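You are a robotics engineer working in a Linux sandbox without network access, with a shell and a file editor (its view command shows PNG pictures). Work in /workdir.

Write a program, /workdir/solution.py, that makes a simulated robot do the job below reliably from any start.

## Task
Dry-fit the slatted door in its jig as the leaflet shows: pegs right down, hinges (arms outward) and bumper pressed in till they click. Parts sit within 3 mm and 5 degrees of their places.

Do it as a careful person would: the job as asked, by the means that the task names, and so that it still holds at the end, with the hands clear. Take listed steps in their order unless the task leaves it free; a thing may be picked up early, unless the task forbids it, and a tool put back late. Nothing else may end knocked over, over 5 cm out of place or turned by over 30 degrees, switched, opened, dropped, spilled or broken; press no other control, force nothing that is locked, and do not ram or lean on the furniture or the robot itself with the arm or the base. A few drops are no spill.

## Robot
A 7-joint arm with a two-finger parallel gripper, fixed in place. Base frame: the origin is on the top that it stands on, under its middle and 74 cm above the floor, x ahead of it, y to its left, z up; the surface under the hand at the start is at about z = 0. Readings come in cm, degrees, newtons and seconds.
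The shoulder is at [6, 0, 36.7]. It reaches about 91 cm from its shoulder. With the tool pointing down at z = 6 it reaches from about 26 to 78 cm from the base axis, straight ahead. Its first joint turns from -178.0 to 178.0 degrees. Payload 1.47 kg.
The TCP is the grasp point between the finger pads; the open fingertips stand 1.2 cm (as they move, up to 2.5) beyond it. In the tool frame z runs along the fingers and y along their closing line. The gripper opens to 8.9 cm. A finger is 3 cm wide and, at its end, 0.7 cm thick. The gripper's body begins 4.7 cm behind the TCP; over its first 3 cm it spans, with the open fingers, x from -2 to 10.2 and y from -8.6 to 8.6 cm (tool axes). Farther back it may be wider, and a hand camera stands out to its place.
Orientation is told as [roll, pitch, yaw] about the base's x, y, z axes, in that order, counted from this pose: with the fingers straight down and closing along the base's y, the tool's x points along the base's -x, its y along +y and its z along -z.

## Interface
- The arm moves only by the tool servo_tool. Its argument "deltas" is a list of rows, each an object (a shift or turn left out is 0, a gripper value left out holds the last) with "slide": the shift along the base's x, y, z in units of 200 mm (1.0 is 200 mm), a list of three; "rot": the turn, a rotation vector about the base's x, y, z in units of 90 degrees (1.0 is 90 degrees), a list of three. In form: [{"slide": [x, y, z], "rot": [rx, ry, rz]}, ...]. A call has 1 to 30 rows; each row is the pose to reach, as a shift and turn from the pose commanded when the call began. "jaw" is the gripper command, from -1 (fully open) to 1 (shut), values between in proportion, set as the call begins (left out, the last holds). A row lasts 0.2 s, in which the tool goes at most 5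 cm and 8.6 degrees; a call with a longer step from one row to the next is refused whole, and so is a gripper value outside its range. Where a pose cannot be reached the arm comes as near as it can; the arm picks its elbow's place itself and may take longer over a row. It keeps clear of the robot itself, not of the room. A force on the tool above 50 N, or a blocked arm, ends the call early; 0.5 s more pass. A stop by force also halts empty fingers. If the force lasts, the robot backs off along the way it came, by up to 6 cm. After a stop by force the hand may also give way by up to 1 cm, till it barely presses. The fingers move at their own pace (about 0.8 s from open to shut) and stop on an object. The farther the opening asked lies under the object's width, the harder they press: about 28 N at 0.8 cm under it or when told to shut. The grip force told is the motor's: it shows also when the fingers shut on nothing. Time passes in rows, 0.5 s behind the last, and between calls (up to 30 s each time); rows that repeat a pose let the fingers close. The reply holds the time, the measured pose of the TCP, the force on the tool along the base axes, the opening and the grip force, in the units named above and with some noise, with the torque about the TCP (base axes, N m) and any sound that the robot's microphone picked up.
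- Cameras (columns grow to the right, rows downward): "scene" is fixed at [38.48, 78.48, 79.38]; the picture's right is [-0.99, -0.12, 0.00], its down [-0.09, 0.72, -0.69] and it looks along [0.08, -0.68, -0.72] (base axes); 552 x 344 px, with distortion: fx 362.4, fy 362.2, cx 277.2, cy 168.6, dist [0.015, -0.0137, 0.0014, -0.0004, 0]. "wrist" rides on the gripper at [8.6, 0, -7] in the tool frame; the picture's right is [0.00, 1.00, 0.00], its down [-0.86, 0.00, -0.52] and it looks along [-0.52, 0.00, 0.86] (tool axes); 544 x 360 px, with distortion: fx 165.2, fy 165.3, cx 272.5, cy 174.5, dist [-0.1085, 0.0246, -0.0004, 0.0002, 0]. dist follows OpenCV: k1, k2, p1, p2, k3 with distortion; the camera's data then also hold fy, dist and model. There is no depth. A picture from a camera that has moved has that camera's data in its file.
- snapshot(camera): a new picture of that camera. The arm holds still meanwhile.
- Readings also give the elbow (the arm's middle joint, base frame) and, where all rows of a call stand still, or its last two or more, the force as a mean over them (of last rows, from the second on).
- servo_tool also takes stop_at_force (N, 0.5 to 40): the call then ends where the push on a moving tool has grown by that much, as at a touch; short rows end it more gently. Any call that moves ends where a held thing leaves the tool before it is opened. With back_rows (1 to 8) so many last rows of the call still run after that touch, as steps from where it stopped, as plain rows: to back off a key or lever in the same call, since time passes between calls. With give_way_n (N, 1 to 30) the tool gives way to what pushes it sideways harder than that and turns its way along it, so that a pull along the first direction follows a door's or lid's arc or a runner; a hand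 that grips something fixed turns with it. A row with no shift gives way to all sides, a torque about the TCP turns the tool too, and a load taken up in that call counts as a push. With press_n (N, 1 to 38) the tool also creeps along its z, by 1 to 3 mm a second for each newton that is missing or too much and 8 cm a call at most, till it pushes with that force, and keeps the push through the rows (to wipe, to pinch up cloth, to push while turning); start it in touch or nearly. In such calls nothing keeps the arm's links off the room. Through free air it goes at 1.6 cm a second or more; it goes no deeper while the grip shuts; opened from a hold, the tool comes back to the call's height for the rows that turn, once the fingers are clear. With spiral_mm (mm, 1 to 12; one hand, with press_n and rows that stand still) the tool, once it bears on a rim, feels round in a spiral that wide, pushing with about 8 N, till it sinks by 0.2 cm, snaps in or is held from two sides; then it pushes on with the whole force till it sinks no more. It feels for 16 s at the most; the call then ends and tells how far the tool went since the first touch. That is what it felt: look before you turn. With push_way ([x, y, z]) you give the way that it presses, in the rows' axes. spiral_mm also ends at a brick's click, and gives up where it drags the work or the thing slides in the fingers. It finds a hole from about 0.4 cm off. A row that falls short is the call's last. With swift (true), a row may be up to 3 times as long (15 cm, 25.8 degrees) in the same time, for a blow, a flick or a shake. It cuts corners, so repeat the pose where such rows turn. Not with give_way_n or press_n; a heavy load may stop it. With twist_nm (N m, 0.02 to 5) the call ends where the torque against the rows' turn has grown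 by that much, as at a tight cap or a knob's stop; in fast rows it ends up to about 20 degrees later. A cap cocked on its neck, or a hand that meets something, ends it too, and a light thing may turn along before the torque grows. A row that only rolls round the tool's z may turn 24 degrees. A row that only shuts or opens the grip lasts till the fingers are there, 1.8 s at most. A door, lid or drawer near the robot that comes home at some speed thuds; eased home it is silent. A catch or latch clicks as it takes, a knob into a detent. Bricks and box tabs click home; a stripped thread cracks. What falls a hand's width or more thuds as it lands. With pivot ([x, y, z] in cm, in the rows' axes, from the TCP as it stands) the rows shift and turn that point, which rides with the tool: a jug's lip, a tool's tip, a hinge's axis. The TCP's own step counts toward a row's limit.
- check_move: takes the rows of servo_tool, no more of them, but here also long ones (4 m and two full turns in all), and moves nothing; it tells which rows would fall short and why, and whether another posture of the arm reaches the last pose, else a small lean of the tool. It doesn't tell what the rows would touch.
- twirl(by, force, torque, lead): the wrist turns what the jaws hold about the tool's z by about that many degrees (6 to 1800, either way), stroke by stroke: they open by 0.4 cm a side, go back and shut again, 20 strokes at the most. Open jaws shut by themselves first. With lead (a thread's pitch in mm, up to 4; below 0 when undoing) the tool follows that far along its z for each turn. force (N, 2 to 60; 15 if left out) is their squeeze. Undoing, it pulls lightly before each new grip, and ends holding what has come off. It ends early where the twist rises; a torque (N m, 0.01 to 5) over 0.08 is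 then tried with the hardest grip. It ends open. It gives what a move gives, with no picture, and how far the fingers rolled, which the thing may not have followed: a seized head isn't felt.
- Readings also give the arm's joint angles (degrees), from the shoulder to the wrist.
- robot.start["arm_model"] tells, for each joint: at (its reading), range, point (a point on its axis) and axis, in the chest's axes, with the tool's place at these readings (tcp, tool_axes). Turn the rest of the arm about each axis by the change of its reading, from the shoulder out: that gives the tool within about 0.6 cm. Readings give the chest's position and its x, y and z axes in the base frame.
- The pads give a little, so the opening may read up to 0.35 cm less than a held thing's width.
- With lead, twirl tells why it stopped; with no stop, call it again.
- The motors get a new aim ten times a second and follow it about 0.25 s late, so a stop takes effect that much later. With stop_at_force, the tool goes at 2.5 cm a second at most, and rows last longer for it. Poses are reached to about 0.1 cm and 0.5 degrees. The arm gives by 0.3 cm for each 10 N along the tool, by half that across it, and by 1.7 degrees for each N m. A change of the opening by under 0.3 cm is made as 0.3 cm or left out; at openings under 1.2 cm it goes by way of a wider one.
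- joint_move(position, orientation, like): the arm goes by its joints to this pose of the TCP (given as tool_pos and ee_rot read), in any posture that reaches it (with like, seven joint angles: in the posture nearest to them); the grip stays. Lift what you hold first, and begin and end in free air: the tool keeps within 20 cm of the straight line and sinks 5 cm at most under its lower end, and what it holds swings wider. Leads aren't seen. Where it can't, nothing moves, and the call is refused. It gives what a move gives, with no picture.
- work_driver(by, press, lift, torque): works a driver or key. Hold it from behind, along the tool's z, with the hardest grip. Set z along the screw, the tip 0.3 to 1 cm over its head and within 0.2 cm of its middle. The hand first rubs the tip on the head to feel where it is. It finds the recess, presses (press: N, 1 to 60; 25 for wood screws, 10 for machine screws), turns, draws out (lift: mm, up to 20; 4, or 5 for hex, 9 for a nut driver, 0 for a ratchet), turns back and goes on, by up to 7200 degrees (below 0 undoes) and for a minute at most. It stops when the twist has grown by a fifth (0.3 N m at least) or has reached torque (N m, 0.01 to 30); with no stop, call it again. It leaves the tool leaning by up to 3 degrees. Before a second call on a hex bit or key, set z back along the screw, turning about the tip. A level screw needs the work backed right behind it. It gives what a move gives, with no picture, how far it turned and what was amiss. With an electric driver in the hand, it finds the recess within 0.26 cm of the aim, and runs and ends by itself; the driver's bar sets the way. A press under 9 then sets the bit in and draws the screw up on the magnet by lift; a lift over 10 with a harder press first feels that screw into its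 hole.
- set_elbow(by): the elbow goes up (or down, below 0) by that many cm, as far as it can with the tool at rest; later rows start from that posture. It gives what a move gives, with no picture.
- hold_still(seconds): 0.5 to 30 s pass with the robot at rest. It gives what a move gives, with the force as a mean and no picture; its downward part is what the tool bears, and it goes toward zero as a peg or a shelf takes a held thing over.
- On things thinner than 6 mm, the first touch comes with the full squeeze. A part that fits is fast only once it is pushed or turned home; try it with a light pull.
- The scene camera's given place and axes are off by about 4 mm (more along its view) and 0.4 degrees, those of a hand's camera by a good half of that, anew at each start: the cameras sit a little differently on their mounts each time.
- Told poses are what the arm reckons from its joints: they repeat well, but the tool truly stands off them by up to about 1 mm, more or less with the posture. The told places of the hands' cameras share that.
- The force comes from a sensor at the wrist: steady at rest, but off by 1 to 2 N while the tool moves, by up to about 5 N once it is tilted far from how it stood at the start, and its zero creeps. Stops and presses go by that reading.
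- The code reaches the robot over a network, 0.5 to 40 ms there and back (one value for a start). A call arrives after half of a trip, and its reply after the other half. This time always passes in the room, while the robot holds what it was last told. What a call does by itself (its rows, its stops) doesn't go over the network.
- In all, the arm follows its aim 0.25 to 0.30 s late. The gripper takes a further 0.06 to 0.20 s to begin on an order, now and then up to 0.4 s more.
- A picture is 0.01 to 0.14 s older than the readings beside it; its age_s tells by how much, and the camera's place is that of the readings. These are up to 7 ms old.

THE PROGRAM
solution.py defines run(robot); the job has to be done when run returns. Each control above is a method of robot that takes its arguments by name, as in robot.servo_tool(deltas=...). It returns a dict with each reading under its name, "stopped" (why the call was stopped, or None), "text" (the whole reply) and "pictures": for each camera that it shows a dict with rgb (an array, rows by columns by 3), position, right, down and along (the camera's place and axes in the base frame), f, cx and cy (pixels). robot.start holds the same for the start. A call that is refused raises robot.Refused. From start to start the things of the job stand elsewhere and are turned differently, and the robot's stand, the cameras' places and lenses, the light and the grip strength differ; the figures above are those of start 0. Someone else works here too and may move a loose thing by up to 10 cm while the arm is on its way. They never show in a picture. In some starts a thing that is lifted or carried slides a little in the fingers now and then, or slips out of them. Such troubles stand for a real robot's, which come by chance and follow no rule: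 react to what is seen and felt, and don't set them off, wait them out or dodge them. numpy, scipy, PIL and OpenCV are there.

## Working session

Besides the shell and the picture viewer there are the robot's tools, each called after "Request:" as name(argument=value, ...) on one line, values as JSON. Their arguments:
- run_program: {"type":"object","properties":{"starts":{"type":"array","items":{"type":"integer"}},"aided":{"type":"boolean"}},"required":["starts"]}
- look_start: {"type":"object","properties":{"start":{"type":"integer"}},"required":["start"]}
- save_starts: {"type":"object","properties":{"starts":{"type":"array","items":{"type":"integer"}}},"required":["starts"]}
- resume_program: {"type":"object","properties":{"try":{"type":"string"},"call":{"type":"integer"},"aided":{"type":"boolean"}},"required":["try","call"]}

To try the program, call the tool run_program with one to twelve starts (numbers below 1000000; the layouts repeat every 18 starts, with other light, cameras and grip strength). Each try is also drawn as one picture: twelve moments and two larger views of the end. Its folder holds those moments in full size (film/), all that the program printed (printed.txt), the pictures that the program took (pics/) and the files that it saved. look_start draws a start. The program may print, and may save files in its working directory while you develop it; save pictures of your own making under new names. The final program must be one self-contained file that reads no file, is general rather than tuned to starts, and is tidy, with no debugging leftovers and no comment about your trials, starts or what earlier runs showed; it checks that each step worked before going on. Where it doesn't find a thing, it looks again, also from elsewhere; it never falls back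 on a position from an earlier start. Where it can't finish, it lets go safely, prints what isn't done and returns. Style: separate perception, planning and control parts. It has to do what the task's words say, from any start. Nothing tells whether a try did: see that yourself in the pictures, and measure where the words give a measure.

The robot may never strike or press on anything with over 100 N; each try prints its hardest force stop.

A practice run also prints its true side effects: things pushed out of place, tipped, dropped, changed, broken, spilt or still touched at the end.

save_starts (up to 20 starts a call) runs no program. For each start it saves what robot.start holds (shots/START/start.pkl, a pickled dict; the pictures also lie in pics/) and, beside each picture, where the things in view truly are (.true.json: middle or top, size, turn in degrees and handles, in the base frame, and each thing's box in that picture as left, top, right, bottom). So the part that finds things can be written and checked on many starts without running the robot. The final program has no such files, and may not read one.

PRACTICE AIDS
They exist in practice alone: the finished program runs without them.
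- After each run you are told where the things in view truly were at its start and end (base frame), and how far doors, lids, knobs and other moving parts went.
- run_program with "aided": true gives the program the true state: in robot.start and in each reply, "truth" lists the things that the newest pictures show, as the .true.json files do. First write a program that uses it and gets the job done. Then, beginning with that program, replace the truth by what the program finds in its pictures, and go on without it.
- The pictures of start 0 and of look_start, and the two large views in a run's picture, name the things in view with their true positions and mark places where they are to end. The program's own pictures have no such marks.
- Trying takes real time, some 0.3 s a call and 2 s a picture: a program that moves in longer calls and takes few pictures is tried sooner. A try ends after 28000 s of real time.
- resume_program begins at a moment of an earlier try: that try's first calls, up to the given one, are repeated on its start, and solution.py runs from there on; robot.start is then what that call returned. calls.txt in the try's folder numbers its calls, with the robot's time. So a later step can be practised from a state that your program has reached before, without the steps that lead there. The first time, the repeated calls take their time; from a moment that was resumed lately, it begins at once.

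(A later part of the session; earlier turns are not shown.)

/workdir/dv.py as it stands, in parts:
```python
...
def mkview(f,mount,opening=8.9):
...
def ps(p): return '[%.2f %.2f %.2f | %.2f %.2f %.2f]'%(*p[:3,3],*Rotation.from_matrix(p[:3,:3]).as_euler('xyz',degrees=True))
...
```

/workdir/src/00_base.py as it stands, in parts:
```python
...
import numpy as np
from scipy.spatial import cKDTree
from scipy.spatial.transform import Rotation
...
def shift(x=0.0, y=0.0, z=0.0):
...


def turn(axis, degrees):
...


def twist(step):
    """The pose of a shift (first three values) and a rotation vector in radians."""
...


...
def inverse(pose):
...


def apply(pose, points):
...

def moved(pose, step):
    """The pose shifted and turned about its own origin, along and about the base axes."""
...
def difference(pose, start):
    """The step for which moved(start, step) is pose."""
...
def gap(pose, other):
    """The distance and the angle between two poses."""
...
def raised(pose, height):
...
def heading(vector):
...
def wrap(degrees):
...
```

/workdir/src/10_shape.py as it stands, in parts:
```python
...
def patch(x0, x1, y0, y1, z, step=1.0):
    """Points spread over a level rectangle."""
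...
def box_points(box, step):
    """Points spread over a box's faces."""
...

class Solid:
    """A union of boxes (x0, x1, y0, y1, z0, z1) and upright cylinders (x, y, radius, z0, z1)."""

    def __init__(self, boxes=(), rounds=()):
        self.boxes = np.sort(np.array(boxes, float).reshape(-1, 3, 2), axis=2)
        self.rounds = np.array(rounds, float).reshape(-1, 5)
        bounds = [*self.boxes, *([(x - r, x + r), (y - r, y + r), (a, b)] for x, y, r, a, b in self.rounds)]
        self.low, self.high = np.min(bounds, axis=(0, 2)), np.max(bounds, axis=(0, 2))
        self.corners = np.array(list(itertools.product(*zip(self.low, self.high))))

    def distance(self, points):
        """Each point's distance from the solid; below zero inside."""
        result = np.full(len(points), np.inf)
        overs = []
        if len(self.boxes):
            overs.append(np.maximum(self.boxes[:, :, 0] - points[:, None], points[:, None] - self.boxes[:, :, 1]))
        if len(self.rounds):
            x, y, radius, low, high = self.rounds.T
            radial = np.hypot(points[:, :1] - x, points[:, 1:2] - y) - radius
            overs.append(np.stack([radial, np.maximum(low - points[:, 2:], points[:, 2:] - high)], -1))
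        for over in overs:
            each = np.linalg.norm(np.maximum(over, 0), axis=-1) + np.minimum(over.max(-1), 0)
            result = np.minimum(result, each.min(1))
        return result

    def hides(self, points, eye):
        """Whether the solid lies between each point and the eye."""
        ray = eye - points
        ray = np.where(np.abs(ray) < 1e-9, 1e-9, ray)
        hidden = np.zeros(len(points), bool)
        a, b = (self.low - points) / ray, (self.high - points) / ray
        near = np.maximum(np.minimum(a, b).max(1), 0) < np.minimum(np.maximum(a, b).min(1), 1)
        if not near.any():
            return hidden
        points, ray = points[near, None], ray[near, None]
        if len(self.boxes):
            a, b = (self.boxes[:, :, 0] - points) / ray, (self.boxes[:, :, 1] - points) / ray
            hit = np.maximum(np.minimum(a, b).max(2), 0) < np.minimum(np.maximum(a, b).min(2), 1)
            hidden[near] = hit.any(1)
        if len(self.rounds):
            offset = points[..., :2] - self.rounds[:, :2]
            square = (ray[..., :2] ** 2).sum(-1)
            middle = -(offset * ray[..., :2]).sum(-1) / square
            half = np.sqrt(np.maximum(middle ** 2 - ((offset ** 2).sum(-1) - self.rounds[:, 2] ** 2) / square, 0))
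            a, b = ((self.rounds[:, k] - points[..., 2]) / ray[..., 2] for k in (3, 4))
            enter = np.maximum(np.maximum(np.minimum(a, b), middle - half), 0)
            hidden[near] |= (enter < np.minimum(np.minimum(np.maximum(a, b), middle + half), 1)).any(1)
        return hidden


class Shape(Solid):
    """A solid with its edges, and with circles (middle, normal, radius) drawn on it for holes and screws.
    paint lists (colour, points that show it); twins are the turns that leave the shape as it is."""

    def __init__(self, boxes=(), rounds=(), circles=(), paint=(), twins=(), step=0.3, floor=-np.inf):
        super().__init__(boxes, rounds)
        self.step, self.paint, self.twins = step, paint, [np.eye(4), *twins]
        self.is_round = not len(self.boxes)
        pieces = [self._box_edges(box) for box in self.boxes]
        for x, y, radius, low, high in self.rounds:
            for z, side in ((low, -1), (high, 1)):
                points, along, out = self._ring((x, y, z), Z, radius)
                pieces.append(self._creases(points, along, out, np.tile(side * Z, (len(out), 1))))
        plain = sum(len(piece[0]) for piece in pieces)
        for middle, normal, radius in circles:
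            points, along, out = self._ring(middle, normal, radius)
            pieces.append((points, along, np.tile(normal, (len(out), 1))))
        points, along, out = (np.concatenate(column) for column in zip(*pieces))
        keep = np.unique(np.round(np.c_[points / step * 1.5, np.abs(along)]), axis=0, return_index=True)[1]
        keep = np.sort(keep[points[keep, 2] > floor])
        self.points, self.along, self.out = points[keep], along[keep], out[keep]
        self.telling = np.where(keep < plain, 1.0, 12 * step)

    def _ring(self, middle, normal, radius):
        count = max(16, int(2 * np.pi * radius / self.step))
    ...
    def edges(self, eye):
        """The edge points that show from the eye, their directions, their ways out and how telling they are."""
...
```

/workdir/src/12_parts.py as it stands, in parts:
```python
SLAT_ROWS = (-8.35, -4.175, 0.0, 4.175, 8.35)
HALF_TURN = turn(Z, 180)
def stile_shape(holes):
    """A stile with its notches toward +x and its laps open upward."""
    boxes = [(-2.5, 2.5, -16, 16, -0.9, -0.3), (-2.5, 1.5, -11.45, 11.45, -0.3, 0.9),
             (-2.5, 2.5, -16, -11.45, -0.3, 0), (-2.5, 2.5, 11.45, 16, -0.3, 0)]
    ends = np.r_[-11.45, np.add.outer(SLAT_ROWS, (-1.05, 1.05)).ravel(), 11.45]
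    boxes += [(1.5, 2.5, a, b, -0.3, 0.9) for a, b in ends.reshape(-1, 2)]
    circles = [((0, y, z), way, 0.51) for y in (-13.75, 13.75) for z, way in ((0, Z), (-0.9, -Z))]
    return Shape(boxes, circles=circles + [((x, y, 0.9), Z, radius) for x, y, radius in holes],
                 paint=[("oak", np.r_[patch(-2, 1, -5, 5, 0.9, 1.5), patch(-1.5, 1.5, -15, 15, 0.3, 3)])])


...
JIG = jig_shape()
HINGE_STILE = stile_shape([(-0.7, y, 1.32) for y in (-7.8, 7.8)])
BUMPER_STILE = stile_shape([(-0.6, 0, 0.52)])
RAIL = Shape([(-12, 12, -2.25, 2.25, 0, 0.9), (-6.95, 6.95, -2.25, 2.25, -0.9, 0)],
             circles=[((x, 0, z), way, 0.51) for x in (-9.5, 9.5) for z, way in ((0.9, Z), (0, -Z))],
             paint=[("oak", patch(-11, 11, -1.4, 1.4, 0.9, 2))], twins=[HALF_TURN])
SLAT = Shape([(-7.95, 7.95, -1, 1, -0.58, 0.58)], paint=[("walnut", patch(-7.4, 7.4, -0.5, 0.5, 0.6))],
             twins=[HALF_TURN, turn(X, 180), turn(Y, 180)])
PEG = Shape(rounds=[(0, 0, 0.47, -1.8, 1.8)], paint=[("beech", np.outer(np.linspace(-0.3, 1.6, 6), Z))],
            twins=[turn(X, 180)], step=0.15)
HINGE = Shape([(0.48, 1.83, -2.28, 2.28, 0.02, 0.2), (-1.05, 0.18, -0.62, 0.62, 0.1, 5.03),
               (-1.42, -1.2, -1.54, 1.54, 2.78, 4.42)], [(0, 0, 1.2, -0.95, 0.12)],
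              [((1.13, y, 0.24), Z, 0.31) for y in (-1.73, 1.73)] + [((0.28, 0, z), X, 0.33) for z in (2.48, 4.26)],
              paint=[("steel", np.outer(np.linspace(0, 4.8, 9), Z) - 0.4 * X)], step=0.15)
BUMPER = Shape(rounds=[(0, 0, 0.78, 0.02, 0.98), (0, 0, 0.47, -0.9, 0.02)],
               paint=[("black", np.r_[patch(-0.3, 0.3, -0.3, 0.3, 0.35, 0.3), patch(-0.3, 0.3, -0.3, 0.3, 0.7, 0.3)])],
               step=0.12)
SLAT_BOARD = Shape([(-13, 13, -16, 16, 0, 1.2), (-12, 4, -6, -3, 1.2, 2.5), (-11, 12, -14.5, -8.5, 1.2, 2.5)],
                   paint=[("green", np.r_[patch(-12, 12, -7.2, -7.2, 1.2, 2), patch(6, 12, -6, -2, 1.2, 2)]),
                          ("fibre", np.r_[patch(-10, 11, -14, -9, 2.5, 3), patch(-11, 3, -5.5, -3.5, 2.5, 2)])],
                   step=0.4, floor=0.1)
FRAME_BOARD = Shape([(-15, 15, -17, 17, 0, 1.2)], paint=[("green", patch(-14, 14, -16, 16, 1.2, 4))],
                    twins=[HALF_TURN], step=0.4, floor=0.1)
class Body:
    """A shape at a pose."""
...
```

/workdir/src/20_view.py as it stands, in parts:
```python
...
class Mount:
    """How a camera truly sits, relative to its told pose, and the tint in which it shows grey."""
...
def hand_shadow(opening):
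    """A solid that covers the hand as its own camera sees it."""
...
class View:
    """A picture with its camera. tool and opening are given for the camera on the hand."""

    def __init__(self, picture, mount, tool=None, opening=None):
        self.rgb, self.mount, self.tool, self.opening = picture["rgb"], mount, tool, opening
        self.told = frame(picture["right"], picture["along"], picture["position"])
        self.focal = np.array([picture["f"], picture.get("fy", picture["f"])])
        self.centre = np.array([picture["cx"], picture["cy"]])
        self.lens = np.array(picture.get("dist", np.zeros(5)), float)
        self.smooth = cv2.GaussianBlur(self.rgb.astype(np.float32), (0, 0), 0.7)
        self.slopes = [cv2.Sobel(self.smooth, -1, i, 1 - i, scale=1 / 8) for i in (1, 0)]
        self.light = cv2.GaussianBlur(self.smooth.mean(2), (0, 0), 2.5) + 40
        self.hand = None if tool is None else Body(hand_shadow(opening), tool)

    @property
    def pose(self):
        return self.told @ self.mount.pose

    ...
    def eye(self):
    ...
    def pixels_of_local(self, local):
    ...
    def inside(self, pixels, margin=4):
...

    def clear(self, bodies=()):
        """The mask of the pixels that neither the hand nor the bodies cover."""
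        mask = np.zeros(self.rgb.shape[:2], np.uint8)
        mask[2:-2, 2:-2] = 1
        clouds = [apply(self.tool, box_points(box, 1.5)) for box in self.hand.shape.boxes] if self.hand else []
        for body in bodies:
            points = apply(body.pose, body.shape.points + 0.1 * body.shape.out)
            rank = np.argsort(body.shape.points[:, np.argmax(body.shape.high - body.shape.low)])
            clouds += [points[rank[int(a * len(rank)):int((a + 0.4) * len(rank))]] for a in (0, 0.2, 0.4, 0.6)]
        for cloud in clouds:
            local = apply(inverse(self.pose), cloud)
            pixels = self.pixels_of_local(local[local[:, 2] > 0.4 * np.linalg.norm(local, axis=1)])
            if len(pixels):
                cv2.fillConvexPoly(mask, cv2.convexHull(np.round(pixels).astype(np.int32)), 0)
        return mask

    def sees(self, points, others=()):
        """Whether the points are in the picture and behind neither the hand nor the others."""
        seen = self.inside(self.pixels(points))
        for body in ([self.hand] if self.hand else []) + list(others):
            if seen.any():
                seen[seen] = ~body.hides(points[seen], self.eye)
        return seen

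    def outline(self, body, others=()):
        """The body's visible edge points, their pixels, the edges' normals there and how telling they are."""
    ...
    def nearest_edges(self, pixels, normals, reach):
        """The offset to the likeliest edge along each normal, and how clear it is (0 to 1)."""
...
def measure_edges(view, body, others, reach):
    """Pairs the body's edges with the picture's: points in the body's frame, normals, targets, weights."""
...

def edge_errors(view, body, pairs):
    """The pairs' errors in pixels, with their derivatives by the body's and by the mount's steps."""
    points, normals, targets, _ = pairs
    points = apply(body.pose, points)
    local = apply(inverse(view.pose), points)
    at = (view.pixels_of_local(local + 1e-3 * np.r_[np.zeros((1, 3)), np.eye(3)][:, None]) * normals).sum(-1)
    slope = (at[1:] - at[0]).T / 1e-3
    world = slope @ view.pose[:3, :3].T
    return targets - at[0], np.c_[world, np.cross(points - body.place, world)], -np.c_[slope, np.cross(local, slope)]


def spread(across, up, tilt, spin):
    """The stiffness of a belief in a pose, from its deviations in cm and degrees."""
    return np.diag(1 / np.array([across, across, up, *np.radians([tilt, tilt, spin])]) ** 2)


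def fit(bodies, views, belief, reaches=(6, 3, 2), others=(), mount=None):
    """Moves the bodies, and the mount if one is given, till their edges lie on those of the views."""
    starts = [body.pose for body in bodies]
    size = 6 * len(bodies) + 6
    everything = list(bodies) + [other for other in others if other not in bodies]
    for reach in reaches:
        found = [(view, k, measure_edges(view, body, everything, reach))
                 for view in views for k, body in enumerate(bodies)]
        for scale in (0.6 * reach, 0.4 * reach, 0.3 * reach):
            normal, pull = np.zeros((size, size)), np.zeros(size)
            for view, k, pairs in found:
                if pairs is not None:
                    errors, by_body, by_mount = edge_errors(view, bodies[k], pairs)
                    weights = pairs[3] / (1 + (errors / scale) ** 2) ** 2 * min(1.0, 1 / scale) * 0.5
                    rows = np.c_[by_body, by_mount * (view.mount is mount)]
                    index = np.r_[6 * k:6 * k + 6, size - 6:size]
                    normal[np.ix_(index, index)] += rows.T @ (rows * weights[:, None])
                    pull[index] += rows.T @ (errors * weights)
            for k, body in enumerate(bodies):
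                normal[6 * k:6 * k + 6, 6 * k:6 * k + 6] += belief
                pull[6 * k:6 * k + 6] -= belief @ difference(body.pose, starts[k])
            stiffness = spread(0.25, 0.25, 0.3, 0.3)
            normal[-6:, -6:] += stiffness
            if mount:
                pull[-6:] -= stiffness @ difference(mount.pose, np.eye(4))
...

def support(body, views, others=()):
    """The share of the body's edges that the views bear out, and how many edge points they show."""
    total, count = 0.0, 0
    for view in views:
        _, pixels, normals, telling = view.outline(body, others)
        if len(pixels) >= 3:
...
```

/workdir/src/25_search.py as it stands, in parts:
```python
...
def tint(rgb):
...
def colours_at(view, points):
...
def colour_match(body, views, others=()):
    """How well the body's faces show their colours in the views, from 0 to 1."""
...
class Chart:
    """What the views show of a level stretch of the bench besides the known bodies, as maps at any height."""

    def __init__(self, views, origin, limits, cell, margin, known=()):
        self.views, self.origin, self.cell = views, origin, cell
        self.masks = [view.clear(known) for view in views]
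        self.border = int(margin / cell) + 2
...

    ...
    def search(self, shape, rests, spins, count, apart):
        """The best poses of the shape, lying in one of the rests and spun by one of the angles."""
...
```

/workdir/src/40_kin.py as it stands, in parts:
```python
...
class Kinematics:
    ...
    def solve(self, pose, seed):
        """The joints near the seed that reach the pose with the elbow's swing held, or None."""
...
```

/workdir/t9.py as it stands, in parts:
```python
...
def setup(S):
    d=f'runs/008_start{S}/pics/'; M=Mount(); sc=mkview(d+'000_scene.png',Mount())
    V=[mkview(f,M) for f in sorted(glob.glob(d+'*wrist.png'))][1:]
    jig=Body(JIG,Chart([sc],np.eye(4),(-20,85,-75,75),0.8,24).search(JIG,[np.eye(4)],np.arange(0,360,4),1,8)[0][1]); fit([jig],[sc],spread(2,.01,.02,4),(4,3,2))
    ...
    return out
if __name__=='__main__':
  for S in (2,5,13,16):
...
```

View /workdir/v/a.png

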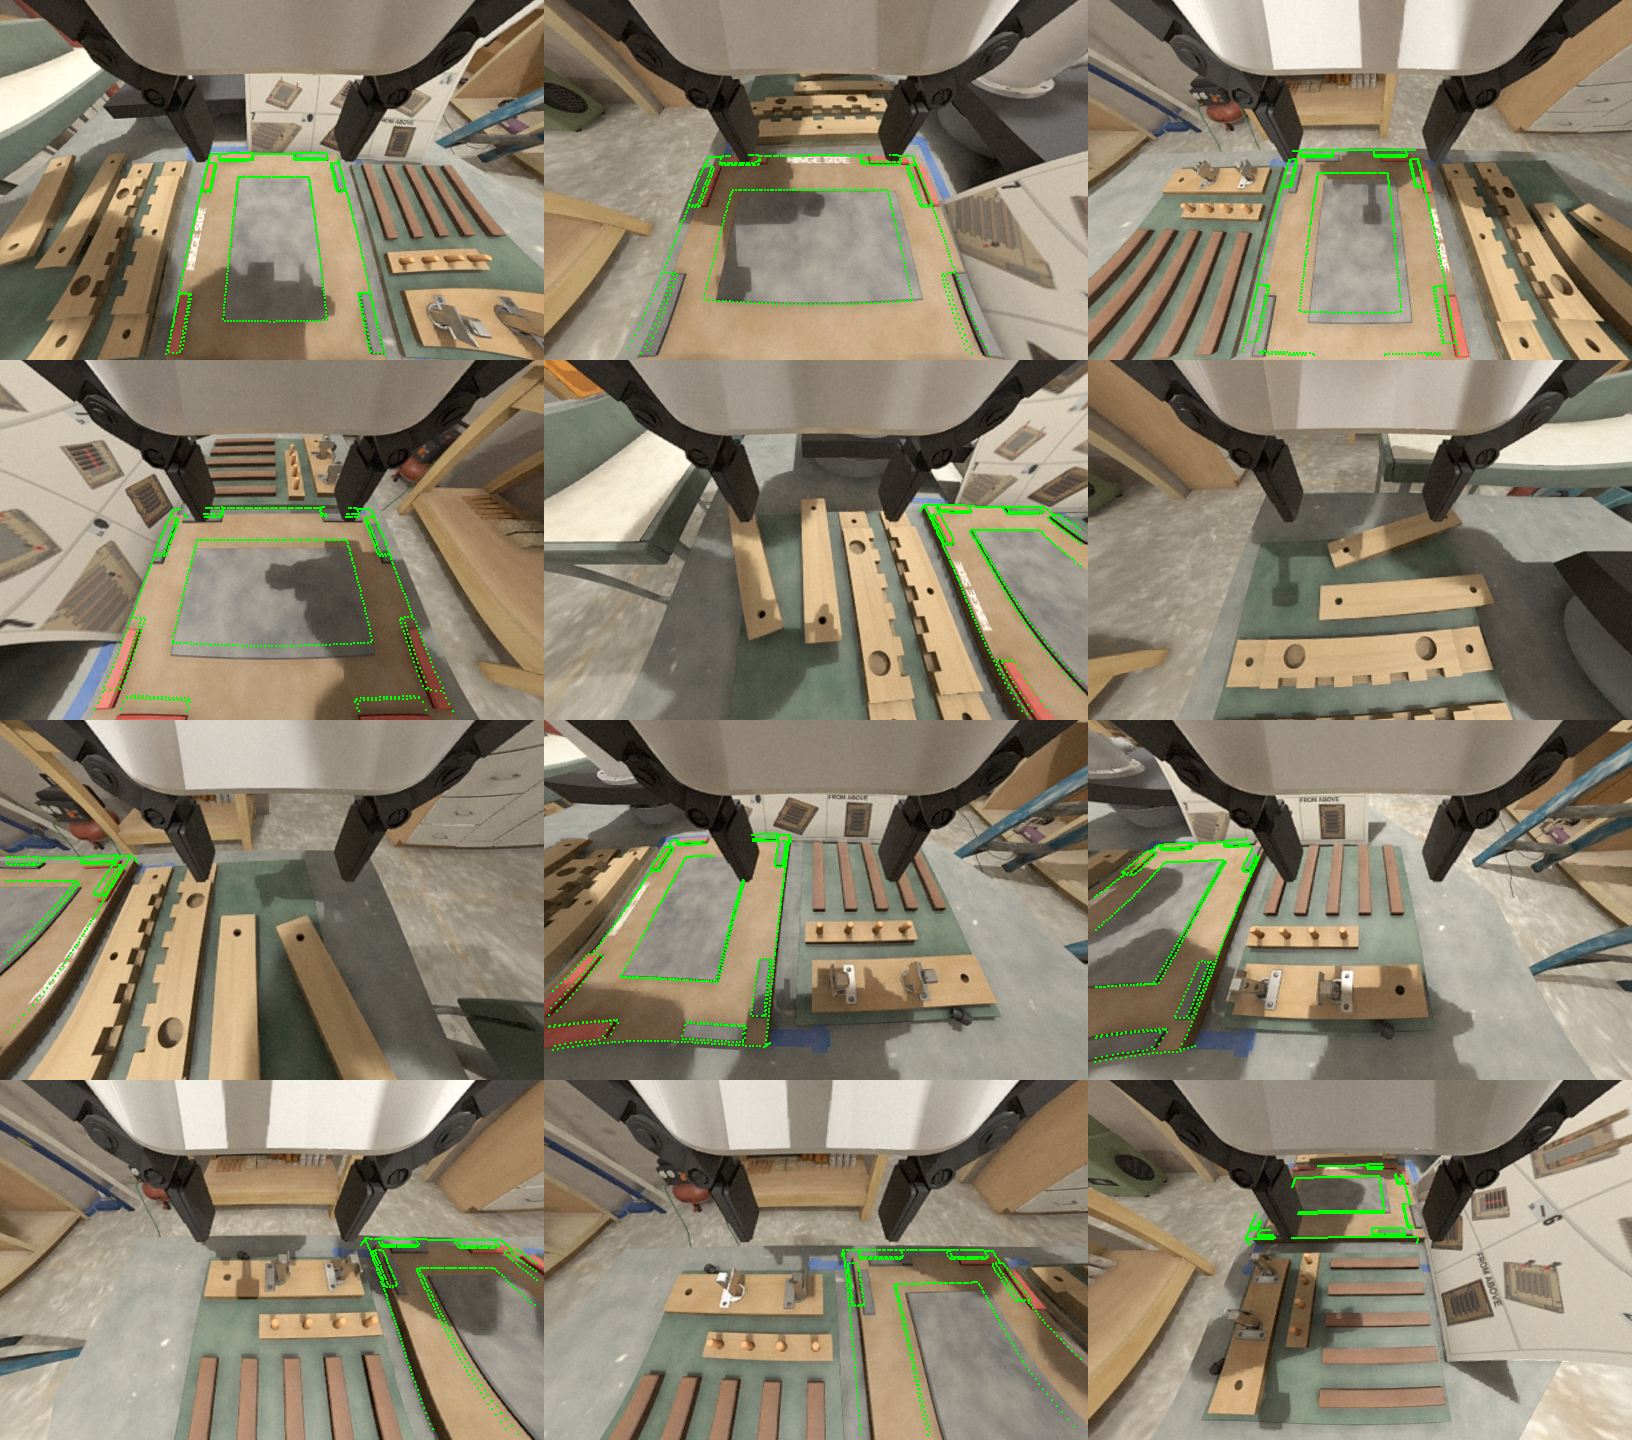

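```bash
cd /workdir && python - <<'E'
p='src/10_shape.py'; s=open(p).read()
old=s[s.index('class Solid:'):s.index('    def hides(self, points, eye):')]
s=s.replace(old,'''class Solid:
    """A union of boxes (x0, x1, y0, y1, z0, z1) and upright cylinders (x, y, radius, z0, z1),
    less the bores, which are given like the cylinders."""

    def __init__(self, boxes=(), rounds=(), bores=()):
        self.boxes = np.sort(np.array(boxes, float).reshape(-1, 3, 2), axis=2)
        self.rounds, self.bores = (np.array(each, float).reshape(-1, 5) for each in (rounds, bores))
        bounds = [*self.boxes, *([(x - r, x + r), (y - r, y + r), (a, b)] for x, y, r, a, b in self.rounds)]
        self.low, self.high = np.min(bounds, axis=(0, 2)), np.max(bounds, axis=(0, 2))
        self.corners = np.array(list(itertools.product(*zip(self.low, self.high))))
        self.radius = np.linalg.norm(self.corners, axis=1).max()

    def distance(self, points):
        """Each point's distance from the solid; below zero inside."""
        def nearest(over):
            each = np.linalg.norm(np.maximum(over, 0), axis=-1) + np.minimum(over.max(-1), 0)
            return each.min(1, initial=np.inf)

        def over_rounds(rounds, longer):
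            x, y, radius, low, high = rounds.T
            radial = np.hypot(points[:, :1] - x, points[:, 1:2] - y) - radius
            return np.stack([radial, np.maximum(low - points[:, 2:], points[:, 2:] - high) - longer], -1)

        over_boxes = np.maximum(self.boxes[:, :, 0] - points[:, None], points[:, None] - self.boxes[:, :, 1])
        whole = np.minimum(nearest(over_boxes), nearest(over_rounds(self.rounds, 0)))
        return np.maximum(whole, -nearest(over_rounds(self.bores, 0.3)))

    def skin(self, step):
        """Points spread over the solid's faces."""
        pieces = [box_points(box, step) for box in self.boxes]
        for x, y, radius, low, high in self.rounds:
            angles = np.radians(np.arange(0, 360, 15))
            ring = np.c_[x + radius * np.cos(angles), y + radius * np.sin(angles), 0 * angles]
            pieces += [ring + z * Z for z in np.linspace(low, high, int((high - low) / step) + 2)]
        return np.concatenate(pieces)

''')
s=s.replace('''    """A solid with its edges, and with circles (middle, normal, radius) drawn on it for holes and screws.''','''    """A solid with its edges, and with circles (middle, normal, radius) drawn on it for screw heads.''')
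s=s.replace('''    def __init__(self, boxes=(), rounds=(), circles=(), paint=(), twins=(), step=0.3, floor=-np.inf):
        super().__init__(boxes, rounds)''','''    def __init__(self, boxes=(), rounds=(), bores=(), circles=(), paint=(), twins=(), step=0.3, floor=-np.inf):
        super().__init__(boxes, rounds, bores)''')
s=s.replace('''        for middle, normal, radius in circles:
''','''        mouths = [((x, y, z), side * Z, radius) for x, y, radius, low, high in self.bores
                  for z, side in ((low, -1), (high, 1))]
        for middle, normal, radius in [*mouths, *circles]:
''')
s=s.replace('''        self.telling = np.where(keep < plain, 1.0, 12 * step)
''','''        self.telling = np.where(keep < plain, 1.0, 12 * step)
        self.cloud = self.skin(3 * step)
''')
open(p,'w').write(s)

p='src/12_parts.py'; s=open(p).read()
s=s.replace('''    circles = [((0, y, z), way, 0.51) for y in (-13.75, 13.75) for z, way in ((0, Z), (-0.9, -Z))]
    return Shape(boxes, circles=circles + [((x, y, 0.9), Z, radius) for x, y, radius in holes],
''','''    bores = [(0, y, 0.51, -0.9, 0) for y in (-13.75, 13.75)] + [(*hole, -0.3, 0.9) for hole in holes]
    return Shape(boxes, bores=bores,
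''')
s=s.replace('''circles=[((x, 0, z), way, 0.51) for x in (-9.5, 9.5) for z, way in ((0.9, Z), (0, -Z))],''','''bores=[(x, 0, 0.51, 0, 0.9) for x in (-9.5, 9.5)],''')
s=s.replace('''              [((1.13, y, 0.24), Z, 0.31) for y in (-1.73, 1.73)] + [((0.28, 0, z), X, 0.33) for z in (2.48, 4.26)],''','''              circles=[((1.13, y, 0.24), Z, 0.31) for y in (-1.73, 1.73)]
              + [((0.28, 0, z), X, 0.33) for z in (2.48, 4.26)],''')
s=s.replace('''(-11, 12, -14.5, -8.5, 1.2, 2.5)],
''','''(-11, 12, -14.5, -8.5, 1.2, 2.5)],
                   bores=[(x, -4.5, 0.53, 1.2, 2.5) for x in (-10, -6, -2, 2)]
                   + [(x, -11.5, radius, 1.2, 2.5) for x, radius in ((-7.5, 1.35), (1.5, 1.35), (9, 0.55))],
''')
old=s[s.index('    def distance(self, points):'):s.index('    def hides(self, points, eye):')]
s=s.replace(old,'''    def distance(self, points, within=3.0):
        """Each point's distance from the body; told only roughly where it is over within."""
        local = apply(inverse(self.pose), points)
        result = np.maximum(self.shape.low - local, local - self.shape.high).max(1)
        near = result < within
        if near.any():
            result[near] = self.shape.distance(local[near])
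        return result

''')
open(p,'w').write(s)

p='src/20_view.py'; s=open(p).read()
s=s.replace('''    """A picture with its camera. tool and opening are given for the camera on the hand."""
''','''    """A picture with its camera. tool and opening are given for the camera on the hand.
    drift takes the poses that the arm reckoned for this picture to where they truly were."""
''')
s=s.replace('''        self.rgb, self.mount, self.tool, self.opening = picture["rgb"], mount, tool, opening
''','''        self.rgb, self.mount, self.tool, self.drift = picture["rgb"], mount, tool, np.eye(4)
''')
s=s.replace('''        self.hand = None if tool is None else Body(hand_shadow(opening), tool)
''','''        self.shadow = None if tool is None else hand_shadow(opening)

    @property
    def hand(self):
        return self.shadow and Body(self.shadow, self.drift @ self.tool)
''')
s=s.replace("return self.told @ self.mount.pose","return self.drift @ self.told @ self.mount.pose")
old=s[s.index('    def clear(self, bodies=()):'):s.index('    def sees(')]
s=s.replace(old,'''    def clear(self, parts=(), fixtures=()):
        """The mask of the pixels that show neither the hand, nor the parts, nor the fixtures' edges."""
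        mask = np.zeros(self.rgb.shape[:2], np.uint8)
        mask[2:-2, 2:-2] = 1
        clouds = [apply(self.hand.pose, box_points(box, 1.5)) for box in self.shadow.boxes] if self.hand else []
        for part in parts:
            points = apply(part.pose, part.shape.points + 0.1 * part.shape.out)
            rank = np.argsort(part.shape.points[:, np.argmax(part.shape.high - part.shape.low)])
            clouds += [points[rank[int(a * len(rank)):int((a + 0.4) * len(rank))]] for a in (0, 0.2, 0.4, 0.6)]
        for cloud in clouds:
            local = apply(inverse(self.pose), cloud)
            pixels = self.pixels_of_local(local[local[:, 2] > 0.4 * np.linalg.norm(local, axis=1)])
            if len(pixels):
                cv2.fillConvexPoly(mask, cv2.convexHull(np.round(pixels).astype(np.int32)), 0)
        for fixture in fixtures:
            points, pixels, normals, _ = self.outline(fixture)
            length = 0.6 * fixture.shape.step * self.focal[0] / np.linalg.norm(points - self.eye, axis=1)
            runs = normals[:, ::-1] * (1, -1) * length[:, None]
            cv2.polylines(mask, np.round(np.stack([pixels - runs, pixels + runs], 1)).astype(np.int32), False, 0, 3)
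        return mask

''')
old=s[s.index('def edge_errors('):s.index('def support(')]
s=s.replace(old,'''def edge_errors(view, body, pairs):
    """The pairs' errors in pixels, with their derivatives by the body's and by the camera's steps."""
    points, normals, targets, _ = pairs
    points = apply(body.pose, points)
    local = apply(inverse(view.pose), points)
    at = (view.pixels_of_local(local + 1e-3 * np.r_[np.zeros((1, 3)), np.eye(3)][:, None]) * normals).sum(-1)
    slope = (at[1:] - at[0]).T / 1e-3
    world = slope @ view.pose[:3, :3].T
    return targets - at[0], np.c_[world, np.cross(points - body.place, world)], -np.c_[slope, np.cross(local, slope)]


def spread(across, up, tilt, spin):
    """The stiffness of a belief in a pose, from its deviations in cm and degrees."""
    return np.diag(1 / np.array([across, across, up, *np.radians([tilt, tilt, spin])]) ** 2)


def least_squares(terms, scale, stiffness, offset):
    """One robust step. terms are (errors, derivatives, weights); offset is the way gone from the belief."""
    normal, pull = stiffness.copy(), -stiffness @ offset
    for errors, rows, weights in terms:
        weights = weights / (1 + (errors / scale) ** 2) ** 2 * min(1.0, 1 / scale) * 0.5
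        normal += rows.T @ (rows * weights[:, None])
        pull += rows.T @ (errors * weights)
    return np.linalg.solve(normal, pull)


def fit(body, views, belief, reaches=(6, 3, 2), others=()):
    """Moves the body till its edges lie on those of the views."""
    start = body.pose
    for reach in reaches:
        found = [(view, measure_edges(view, body, others, reach)) for view in views]
        for scale in (0.6 * reach, 0.4 * reach, 0.3 * reach):
            terms = [(*edge_errors(view, body, pairs)[:2], pairs[3]) for view, pairs in found if pairs]
            body.pose = moved(body.pose, least_squares(terms, scale, belief, difference(body.pose, start)))


def register(view, landmarks, others):
    """Sets the view's drift so that it shows the landmarks where they are known to be."""
    reckoned, offset = view.told @ view.mount.pose, np.zeros(6)
    for reach in (3, 2):
        found = [(body, measure_edges(view, body, others, reach)) for body in landmarks]
        for scale in (0.5 * reach, 0.3 * reach):
            terms = [(*edge_errors(view, body, pairs)[::2], pairs[3]) for body, pairs in found if pairs]
            offset += least_squares(terms, scale, spread(0.03, 0.03, 0.04, 0.04), offset)
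            view.drift = reckoned @ twist(offset) @ inverse(reckoned)


def calibrate(mount, bodies, sightings, scales):
    """Moves the bodies and the mount to agree with the sightings: (view, body, pairs)."""
    starts = [body.pose for body in bodies] + [np.eye(4)]
    stiffness = block_diag(*[spread(2, 0.15, 0.15, 3)] * len(bodies), spread(0.3, 0.3, 0.3, 0.3))
    for scale in scales:
        terms = []
        for view, body, pairs in sightings:
            if pairs:
                errors, by_body, by_mount = edge_errors(view, body, pairs)
                rows = np.zeros((len(errors), len(starts), 6))
                rows[:, bodies.index(body)], rows[:, -1] = by_body, by_mount
                terms.append((errors, rows.reshape(len(errors), -1), pairs[3]))
        offset = np.concatenate([difference(each.pose, start) for each, start in zip([*bodies, mount], starts)])
        *steps, mount_step = least_squares(terms, scale, stiffness, offset).reshape(-1, 6)
        for body, step in zip(bodies, steps):
            body.pose = moved(body.pose, step)
        mount.pose = mount.pose @ twist(mount_step)


''')
old=s[s.index('def support('):]
s=s.replace(old,'''def support(body, views, others=(), masks=None):
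    """The share of the body's edges that the views bear out. Outside the masks an edge proves little."""
    total, count = 0.0, 0.0
    for k, view in enumerate(views):
        _, pixels, normals, telling = view.outline(body, others)
        if len(pixels) >= 3:
            offsets, clear = view.nearest_edges(pixels, normals, 2)
            borne = clear * np.exp(-(offsets / 1.3) ** 2)
            if masks:
                columns, rows = np.round(pixels).astype(int).T
                borne = np.where(masks[k][rows, columns], borne, 0.5 * borne)
            total, count = total + telling @ borne, count + telling.sum()
    return total / (count + 2)


''')
open(p,'w').write(s)
p='src/00_base.py'; s=open(p).read()
s=s.replace("from scipy.spatial import cKDTree","from scipy.linalg import block_diag\nfrom scipy.spatial import cKDTree")
open(p,'w').write(s)
p='src/25_search.py'; s=open(p).read()
s=s.replace("limits, cell, margin, known=()):","limits, cell, margin, parts=(), fixtures=()):").replace("view.clear(known)","view.clear(parts, fixtures)")
s=s.replace('besides the known bodies, as maps at any height','besides the known things, as maps at any height')
open(p,'w').write(s)
E
cat > src/30_bench.py <<'E'
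# ======================================================================================
# Perception: the kinds of parts, their seats in the jig, and what is on the bench
# ======================================================================================

# Stretches of the bench in the jig's frame: x0, x1, y0, y1.
FRAME_SIDE, SLAT_SIDE, JIG_TOP = (-60, -14, -20, 18), (14, 56, -24, 19), (-14, 14, -24, 20)
UPRIGHT = np.eye(4)
FLAT = spread(1.5, 0.02, 0.03, 4)


def resting(shape, attitude):
    return raised(attitude, -apply(attitude, shape.cloud)[:, 2].min())


def lying(shape, roll, middle):
    """The shape on its side, rolled about its z axis, with its middle as low as it gets."""
    poses = (resting(shape, turn(Y, tilt) @ turn(Z, roll)) for tilt in range(72, 109, 3))
    return min(poses, key=lambda pose: apply(pose, middle)[2])


class Kind:
    """A kind of part. It is sought in its rests, spun in steps; a sighting counts from the score trust on.
    entry is how far above its seat it may first touch, push the force that takes it home."""

    def __init__(self, name, shape, count, home, rests, spin, trust, entry, push=0):
        self.name, self.shape, self.count, self.home = name, shape, count, home
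        self.rests = [resting(shape, rest) for rest in rests]
        self.spin, self.trust, self.entry, self.push = spin, trust, entry, push


HINGE_STILES = Kind("hinge stile", HINGE_STILE, 1, FRAME_SIDE, [UPRIGHT], 2, 0.45, 0.62)
BUMPER_STILES = Kind("bumper stile", BUMPER_STILE, 1, FRAME_SIDE, [UPRIGHT], 2, 0.45, 0.62)
RAILS = Kind("rail", RAIL, 2, FRAME_SIDE, [UPRIGHT], 2, 0.5, 0.9)
PEGS = Kind("peg", PEG, 4, SLAT_SIDE, [UPRIGHT, turn(Y, 90)], 12, 0.33, 1.8, 20)
SLATS = Kind("slat", SLAT, 5, SLAT_SIDE, [UPRIGHT], 3, 0.5, 1.2)
HINGES = Kind("hinge", HINGE, 2, SLAT_SIDE,
              [UPRIGHT] + [lying(HINGE, roll, (-0.2, 0, 1.8)) for roll in range(0, 360, 30)], 10, 0.33, 0.95, 45)
BUMPERS = Kind("bumper", BUMPER, 1, SLAT_SIDE, [UPRIGHT, turn(Y, 90)], 20, 0.3, 0.9, 45)
KINDS = (HINGE_STILES, BUMPER_STILES, RAILS, SLATS, PEGS, HINGES, BUMPERS)


class Part(Body):
    def __init__(self, kind, pose):
        super().__init__(kind.shape, pose)
        self.kind, self.score, self.seat = kind, 0.0, None

    @property
    def middle(self):
        return apply(self.pose, (self.shape.low + self.shape.high) / 2)


class Seat:
    """Where a part belongs in the jig. It follows its bearers: (seat, spot in the jig's frame)."""

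    def __init__(self, kind, drawn, bearers=()):
        self.kind, self.drawn, self.bearers, self.part = kind, drawn, bearers, None

    def pose(self, jig):
        step = np.zeros(6)
        if self.bearers:
            drawn = np.array([spot for _, spot in self.bearers], float)
            truly = np.array([apply(inverse(jig.pose) @ seat.part.pose @ inverse(seat.drawn), spot)
                              for seat, spot in self.bearers])
            step[:2] = (truly - drawn).mean(0)[:2]
            if not self.kind.shape.is_round:
                step[5] = np.radians(wrap(heading(truly[1] - truly[0]) - heading(drawn[1] - drawn[0])))
        return jig.pose @ moved(self.drawn, step)


def leaflet_steps():
    """The seats in the leaflet's order."""
    left = Seat(HINGE_STILES, shift(-9.5, 0, 2.9))
    right = Seat(BUMPER_STILES, shift(9.5, 0, 2.9) @ HALF_TURN)
    rails = {y: Seat(RAILS, shift(0, y, 2.9), [(left, (-9.5, y, 2.9)), (right, (9.5, y, 2.9))])
             for y in (13.75, -13.75)}
    pegs = [Seat(PEGS, shift(x, y, 3.8), [(stile, (x, y, 2.9)), (rails[y], (x, y, 3.8))])
            for y in rails for x, stile in ((-9.5, left), (9.5, right))]
    slats = [Seat(SLATS, shift(0, y, 3.18), [(left, (-7.5, y, 3.8)), (right, (7.5, y, 3.8))]) for y in SLAT_ROWS]
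    hinges = [Seat(HINGES, shift(-10.2, y, 3.8), [(left, (-10.2, y + end, 3.8)) for end in (-1, 1)])
              for y in (7.8, -7.8)]
    bumper = Seat(BUMPERS, shift(10.1, 0, 3.8), [(right, (10.1, 0, 3.8))])
    return [left, right, *rails.values(), *pegs, *slats, *hinges, bumper]


class Bench:
    """The jig, the boards and the parts, as last seen."""

    def __init__(self):
        self.jig, self.boards, self.parts = None, [], []

    @property
    def fixtures(self):
        return [self.jig, *self.boards]

    @property
    def bodies(self):
        return self.fixtures + self.parts

    def at(self, x, y, z=0.0):
        return apply(self.jig.pose, (x, y, z))

    def around(self, point, reach):
        """The stretch of the bench within reach of a point."""
        x, y, _ = apply(inverse(self.jig.pose), point)
        return x - reach, x + reach, y - reach, y + reach

    def loose(self, kind):
        return [part for part in self.parts if part.kind is kind and not part.seat]

    def missing(self, kind):
        return kind.count - sum(part.kind is kind for part in self.parts)

    def room(self, points, but=()):
        """How far each point stays from the table, the leaflet (it leans back behind the jig) and all else."""
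        _, y, z = apply(inverse(self.jig.pose), points).T
        result = np.minimum(z, np.maximum((21.8 - y) * 0.866 + z * 0.5, z - 27))
        for body in self.bodies:
            if body not in but:
                result = np.minimum(result, body.distance(points))
        return result

    def _floors(self, limits):
        """The heights of what a part may lie on in a stretch."""
        spots = apply(self.jig.pose, patch(*limits, 0, 1.5))
        under = [body for body in self.bodies if body in self.fixtures or body.seat]
        heights = []
        for height in (0, 1.2, 2.0, 2.55, 3.8):
            below, above = ([body.distance(spots + (height + side) * Z) < 0 for body in under] for side in (-0.2, 0.2))
            if ((np.any(below, axis=0) | (height == 0)) & ~np.any(above, axis=0)).sum() > 1:
                heights.append(height)
        return heights

    def rate(self, part, views, masks=None):
        """How well the views bear the part out at its pose, from 0 to 1."""
        return support(part, views, self.bodies, masks) * np.sqrt(colour_match(part, views, self.bodies))

    def rests_soundly(self, part):
        """Whether the part neither floats nor sticks in something."""
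        room = self.room(apply(part.pose, part.shape.cloud), [part])
        return room.min() < 0.5 and np.mean(room < -0.3) < 0.1

    def candidates(self, kind, views, limits, count):
        """The likeliest parts of a kind in a stretch, besides the known ones; best first."""
        shape = kind.shape
        chart = Chart(views, self.jig.pose, limits, 0.1 + 0.6 * shape.step, shape.radius, self.parts, self.fixtures)
        rests = [raised(rest, height) for rest in kind.rests for height in self._floors(limits)]
        spins = np.arange(0, 180 if len(shape.twins) > 1 else 360, kind.spin)
        found = []
        for _, pose in chart.search(shape, rests, spins, count, min(2.5, 0.5 * shape.radius)):
            part = Part(kind, pose)
            fit(part, views, spread(1, 0.5, 10, 10), (4, 3, 2), self.bodies)
            if self.rests_soundly(part):
                part.score = self.rate(part, views, chart.masks)
                found.append(part)
        return sorted(found, key=lambda part: -part.score)

    def discover(self, kind, views, limits, count=None):
        """Adds the missing parts of a kind that the views show in a stretch, and returns them."""
        new = []
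        if self.missing(kind):
            for part in self.candidates(kind, views, limits, count or 4 + 2 * self.missing(kind)):
                alone = all(other.distance(apply(part.pose, part.shape.cloud)).min() > -0.2
                            and np.linalg.norm(other.middle - part.middle) > 0.8 for other in new)
                if self.missing(kind) and part.score > kind.trust and alone:
                    self.parts.append(part)
                    new.append(part)
        return new


E
cat > t10.py <<'E'
from dv import *
def best_fit(shape,views,origin,limits,spins,cell=0.25,count=4):
    found=[Body(shape,p) for _,p in Chart(views,origin,limits,cell,shape.radius).search(shape,[UPRIGHT],spins,count,0.7)]
    for b in found: fit(b,views,FLAT,(5,3,2))
    return max(found,key=lambda b:support(b,views)) if found else None
def setup(S,run='008'):
    d=f'runs/{run}_start{S}/pics/'; M=Mount(); sc=mkview(d+'000_scene.png',Mount())
    V=[mkview(f,M) for f in sorted(glob.glob(d+'*wrist.png'))][1:]
    jig=best_fit(JIG,[sc],np.eye(4),(-20,85,-75,75),np.arange(0,360,4),0.8,1)
    sg=[]
    for v in V[:4]:
        b=best_fit(JIG,[v],jig.pose,(-5,5,-5,5),np.arange(-4,4.1,1)); sg.append((v,jig,measure_edges(v,b,[],2)))
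    calibrate(M,[jig],sg,(30,30,10,5,3,1,1))
    B=Bench(); B.jig=jig
    pad=apply(jig.pose,patch(-6,6,-10,10,2.6,1))
    t=np.concatenate([tint(colours_at(v,pad[v.sees(pad)])) for v in V[:4]]); M.grey=np.median(t,0)
    near=lambda x,y,n: sorted(V,key=lambda v:np.linalg.norm(v.eye-apply(jig.pose,(x,y,0)))+1000*(not v.sees(apply(jig.pose,[(x,y,2.)]))[0]))[:n]
    B.boards=[best_fit(SLAT_BOARD,near(30,-5,4),jig.pose,(20,40,-10,10),np.arange(-20,21,2))]
    fb=best_fit(FRAME_BOARD,near(-34,0,4),jig.pose,(-42,-22,-10,10),np.arange(-20,21,2))
    for r in (3,2): calibrate(M,B.fixtures,[(v,b,measure_edges(v,b,B.bodies,r)) for v in V for b in B.fixtures],(2,1,.7))
    B.boards.append(fb)
    print(S,ps(jig.pose),ps(M.pose),M.grey.round(2),'%.2f'%support(jig,V[:4]),[(ps(inverse(jig.pose)@b.pose),round(float(support(b,V)),2)) for b in B.boards])
    for v in V: register(v,B.fixtures[:2],B.bodies)
    print('  drift',[ '%.2f/%.2f'%gap(v.drift@v.tool,v.tool) for v in V])
    return B,V,sc,near
if __name__=='__main__':
  for S in (2,5,13,16):
    B,V,sc,near=setup(S)
    for k in KINDS:
        W=near(-34,0,5) if k.home is FRAME_SIDE else near(30,-10,4)
        t=time.time(); C=B.candidates(k,W,k.home,4+2*k.count); t=time.time()-t
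        new=B.discover(k,W,k.home)
        print(' ',k.name,'%.1fs'%t,[round(float(c.score),2) for c in C])
        for p in new: print('      %.2f'%p.score,ps(inverse(B.jig.pose)@p.pose))
E
python t10.py
```

```text
2 [52.33 11.33 0.03 | -0.17 0.00 134.93] [-0.02 0.15 0.06 | -0.09 -0.17 0.16] [ 0.07 -0.08] 0.70 [('[30.00 0.01 -0.02 | -0.03 0.07 -0.04]', 0.75), ('[-30.89 -0.57 -0.05 | 0.14 -0.05 0.48]', 0.48)]
  drift ['0.04/0.03', '0.03/0.01', '0.01/0.02', '0.03/0.02', '0.01/0.01', '0.01/0.02', '0.00/0.00', '0.02/0.02', '0.02/0.01', '0.01/0.02', '0.03/0.02']
  hinge stile 2.0s [0.75, 0.52, 0.4, 0.35, 0.34, 0.33]
      0.75 [-27.94 -0.57 2.11 | 0.23 0.04 -0.00]
  bumper stile 2.1s [0.69, 0.44, 0.4, 0.39, 0.28, 0.26]
      0.69 [-19.93 -0.56 2.12 | -0.19 0.22 179.99]
  rail 1.1s [0.81, 0.78, 0.35, 0.34, 0.33, 0.31, 0.25, 0.23]
      0.81 [-35.73 1.41 2.10 | -0.04 -0.13 89.91]
      0.78 [-46.62 -0.33 1.96 | -13.26 5.26 111.03]
  slat 1.3s [0.74, 0.74, 0.73, 0.68, 0.64, 0.22, 0.21, 0.2, 0.19, 0.18, 0.18, 0.16]
      0.74 [34.99 7.22 1.77 | -0.16 0.02 90.17]
      0.74 [24.99 7.21 1.80 | -1.61 -0.05 90.03]
      0.73 [20.01 7.23 1.78 | -1.23 -0.22 89.96]
      0.68 [29.99 7.18 1.80 | -1.71 -0.14 90.10]
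      0.64 [39.98 7.19 1.86 | -2.20 0.39 89.74]
  peg 1.3s [0.38, 0.38, 0.37, 0.26]
      0.38 [27.90 -4.53 3.07 | 1.51 0.41 83.97]
      0.38 [31.92 -4.51 2.98 | -1.22 3.75 11.87]
      0.37 [24.08 -4.50 2.97 | -2.46 1.56 120.00]
  hinge 8.7s [0.48, 0.23]
      0.48 [19.11 -20.45 1.45 | 66.78 -62.55 -121.67]
  bumper 1.3s [0.53, 0.49, 0.42, 0.38, 0.38, 0.34]
      0.53 [40.11 -21.84 0.70 | -13.42 89.30 135.32]
5 [29.91 -24.08 -0.13 | -0.09 0.18 89.87] [0.12 0.13 -0.28 | -0.20 -0.05 0.26] [-0.04 -0.01] 0.64 [('[30.05 -0.05 0.00 | 0.18 -0.10 0.04]', 0.73), ('[-31.29 2.26 0.07 | 0.28 -0.08 -0.46]', 0.31)]
  drift ['0.03/0.01', '0.05/0.05', '0.03/0.03', '0.04/0.04', '0.02/0.01', '0.02/0.03', '0.00/0.00', '0.01/0.02', '0.02/0.06', '0.01/0.02', '0.02/0.02', '0.04/0.03']
  hinge stile 1.8s [0.77, 0.5, 0.38, 0.33, 0.17, 0.17]
      0.77 [-28.38 1.99 1.96 | -0.04 -0.00 -0.85]
  bumper stile 1.7s [0.71, 0.24, 0.23, 0.18]
      0.71 [-20.36 1.89 1.99 | -0.07 0.34 179.11]
  rail 1.1s [0.86, 0.76, 0.48, 0.46, 0.37, 0.32, 0.32, 0.25]
      0.86 [-36.13 4.11 1.95 | -0.13 0.06 89.15]
      0.76 [-44.05 3.13 1.88 | -0.46 -0.06 79.85]
  slat 1.3s [0.71, 0.7, 0.65, 0.6, 0.6, 0.55, 0.41, 0.34, 0.27, 0.2]
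      0.71 [20.00 7.14 1.64 | -0.63 -0.01 89.88]
      0.70 [35.06 7.23 1.78 | 0.80 -0.43 90.44]
      0.65 [25.05 7.13 1.79 | -2.78 0.11 90.11]
      0.60 [30.06 7.12 1.87 | -1.49 -0.71 89.91]
      0.60 [39.93 7.12 1.98 | 1.51 -0.14 90.30]
  peg 1.2s [0.34, 0.34, 0.29, 0.24, 0.24]
      0.34 [28.17 -4.49 3.20 | -5.65 -0.75 168.08]
      0.34 [32.05 -4.60 3.00 | -1.64 1.97 11.96]
  hinge 7.7s []
  bumper 1.1s []
13 [39.98 26.03 -0.07 | 0.17 -0.07 89.85] [0.30 0.32 -0.03 | -0.25 0.25 0.02] [ 0.05 -0.08] 0.71 [('[30.00 0.09 -0.06 | -0.03 0.12 0.11]', 0.7), ('[-38.35 -0.71 -0.02 | -0.17 -0.08 2.89]', 0.39)]
  drift ['0.03/0.01', '0.03/0.02', '0.01/0.02', '0.03/0.03', '0.01/0.01', '0.00/0.00', '0.03/0.03', '0.04/0.04', '0.02/0.01', '0.01/0.01', '0.02/0.01', '0.03/0.03']
  hinge stile 2.3s [0.77, 0.52, 0.37, 0.37, 0.37, 0.23]
      0.77 [-28.82 -0.21 2.12 | -0.10 0.25 2.86]
  bumper stile 2.1s [0.72, 0.43, 0.27, 0.25, 0.25]
      0.72 [-20.84 0.22 2.11 | 0.11 -0.10 -177.18]
  rail 1.2s [0.8, 0.55, 0.48, 0.46, 0.34, 0.33, 0.29]
      0.80 [-36.24 6.35 2.11 | 0.04 0.18 93.56]
      0.55 [-46.82 6.41 2.14 | -0.24 0.06 111.05]
  slat 0.9s [0.65, 0.64, 0.47, 0.44, 0.43, 0.37]
      0.65 [24.92 7.37 1.61 | -4.01 -0.35 90.07]
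      0.64 [29.86 6.80 1.88 | 6.90 -1.38 90.49]
  peg 1.1s [0.37, 0.33, 0.22, 0.16, 0.07]
      0.37 [31.99 -4.47 2.88 | 1.01 6.23 48.04]
      0.33 [23.99 -4.48 2.82 | 1.39 6.70 120.08]
  hinge 6.7s [0.4, 0.39, 0.34, 0.32]
      0.40 [16.17 17.96 2.80 | -78.08 -27.21 69.38]
      0.39 [37.08 15.80 2.09 | -97.01 -1.82 -4.87]
  bumper 1.3s []
16 [45.02 -19.01 0.00 | 0.02 -0.02 89.82] [0.19 0.03 0.00 | -0.16 0.18 -0.20] [-0.02 -0.04] 0.72 [('[30.01 0.13 -0.02 | -0.07 0.08 0.10]', 0.79), ('[-31.45 0.96 -0.01 | 0.01 -0.01 -0.52]', 0.46)]
  drift ['0.03/0.01', '0.02/0.01', '0.01/0.03', '0.04/0.02', '0.02/0.02', '0.02/0.02', '0.00/0.00', '0.03/0.03', '0.02/0.03', '0.01/0.03', '0.01/0.01', '0.02/0.02']
  hinge stile 2.3s [0.79, 0.52, 0.39, 0.35, 0.35, 0.34]
      0.79 [-28.43 0.97 2.11 | -0.07 0.16 -0.59]
  bumper stile 2.3s [0.74, 0.45, 0.39, 0.23, 0.2, 0.19]
      0.74 [-20.42 0.91 2.10 | 0.03 0.01 179.34]
  rail 1.3s [0.88, 0.59, 0.52, 0.43, 0.34, 0.32, 0.27, 0.23]
      0.88 [-36.20 3.06 2.11 | -0.19 0.18 89.38]
      0.59 [-46.58 -5.64 2.48 | -14.95 -3.01 70.47]
  slat 1.1s [0.74, 0.71, 0.68, 0.68, 0.43, 0.31, 0.23]
      0.74 [20.01 7.26 1.80 | -0.93 0.12 90.05]
      0.71 [24.99 7.31 1.75 | -2.49 0.25 90.19]
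      0.68 [35.03 7.42 1.68 | 1.13 0.18 90.22]
      0.68 [30.03 7.37 1.73 | -4.87 0.24 90.39]
  peg 1.3s [0.36, 0.31, 0.21]
      0.36 [24.09 -4.42 2.99 | -1.91 -4.53 12.13]
  hinge 5.9s [0.3]
  bumper 1.0s []
```

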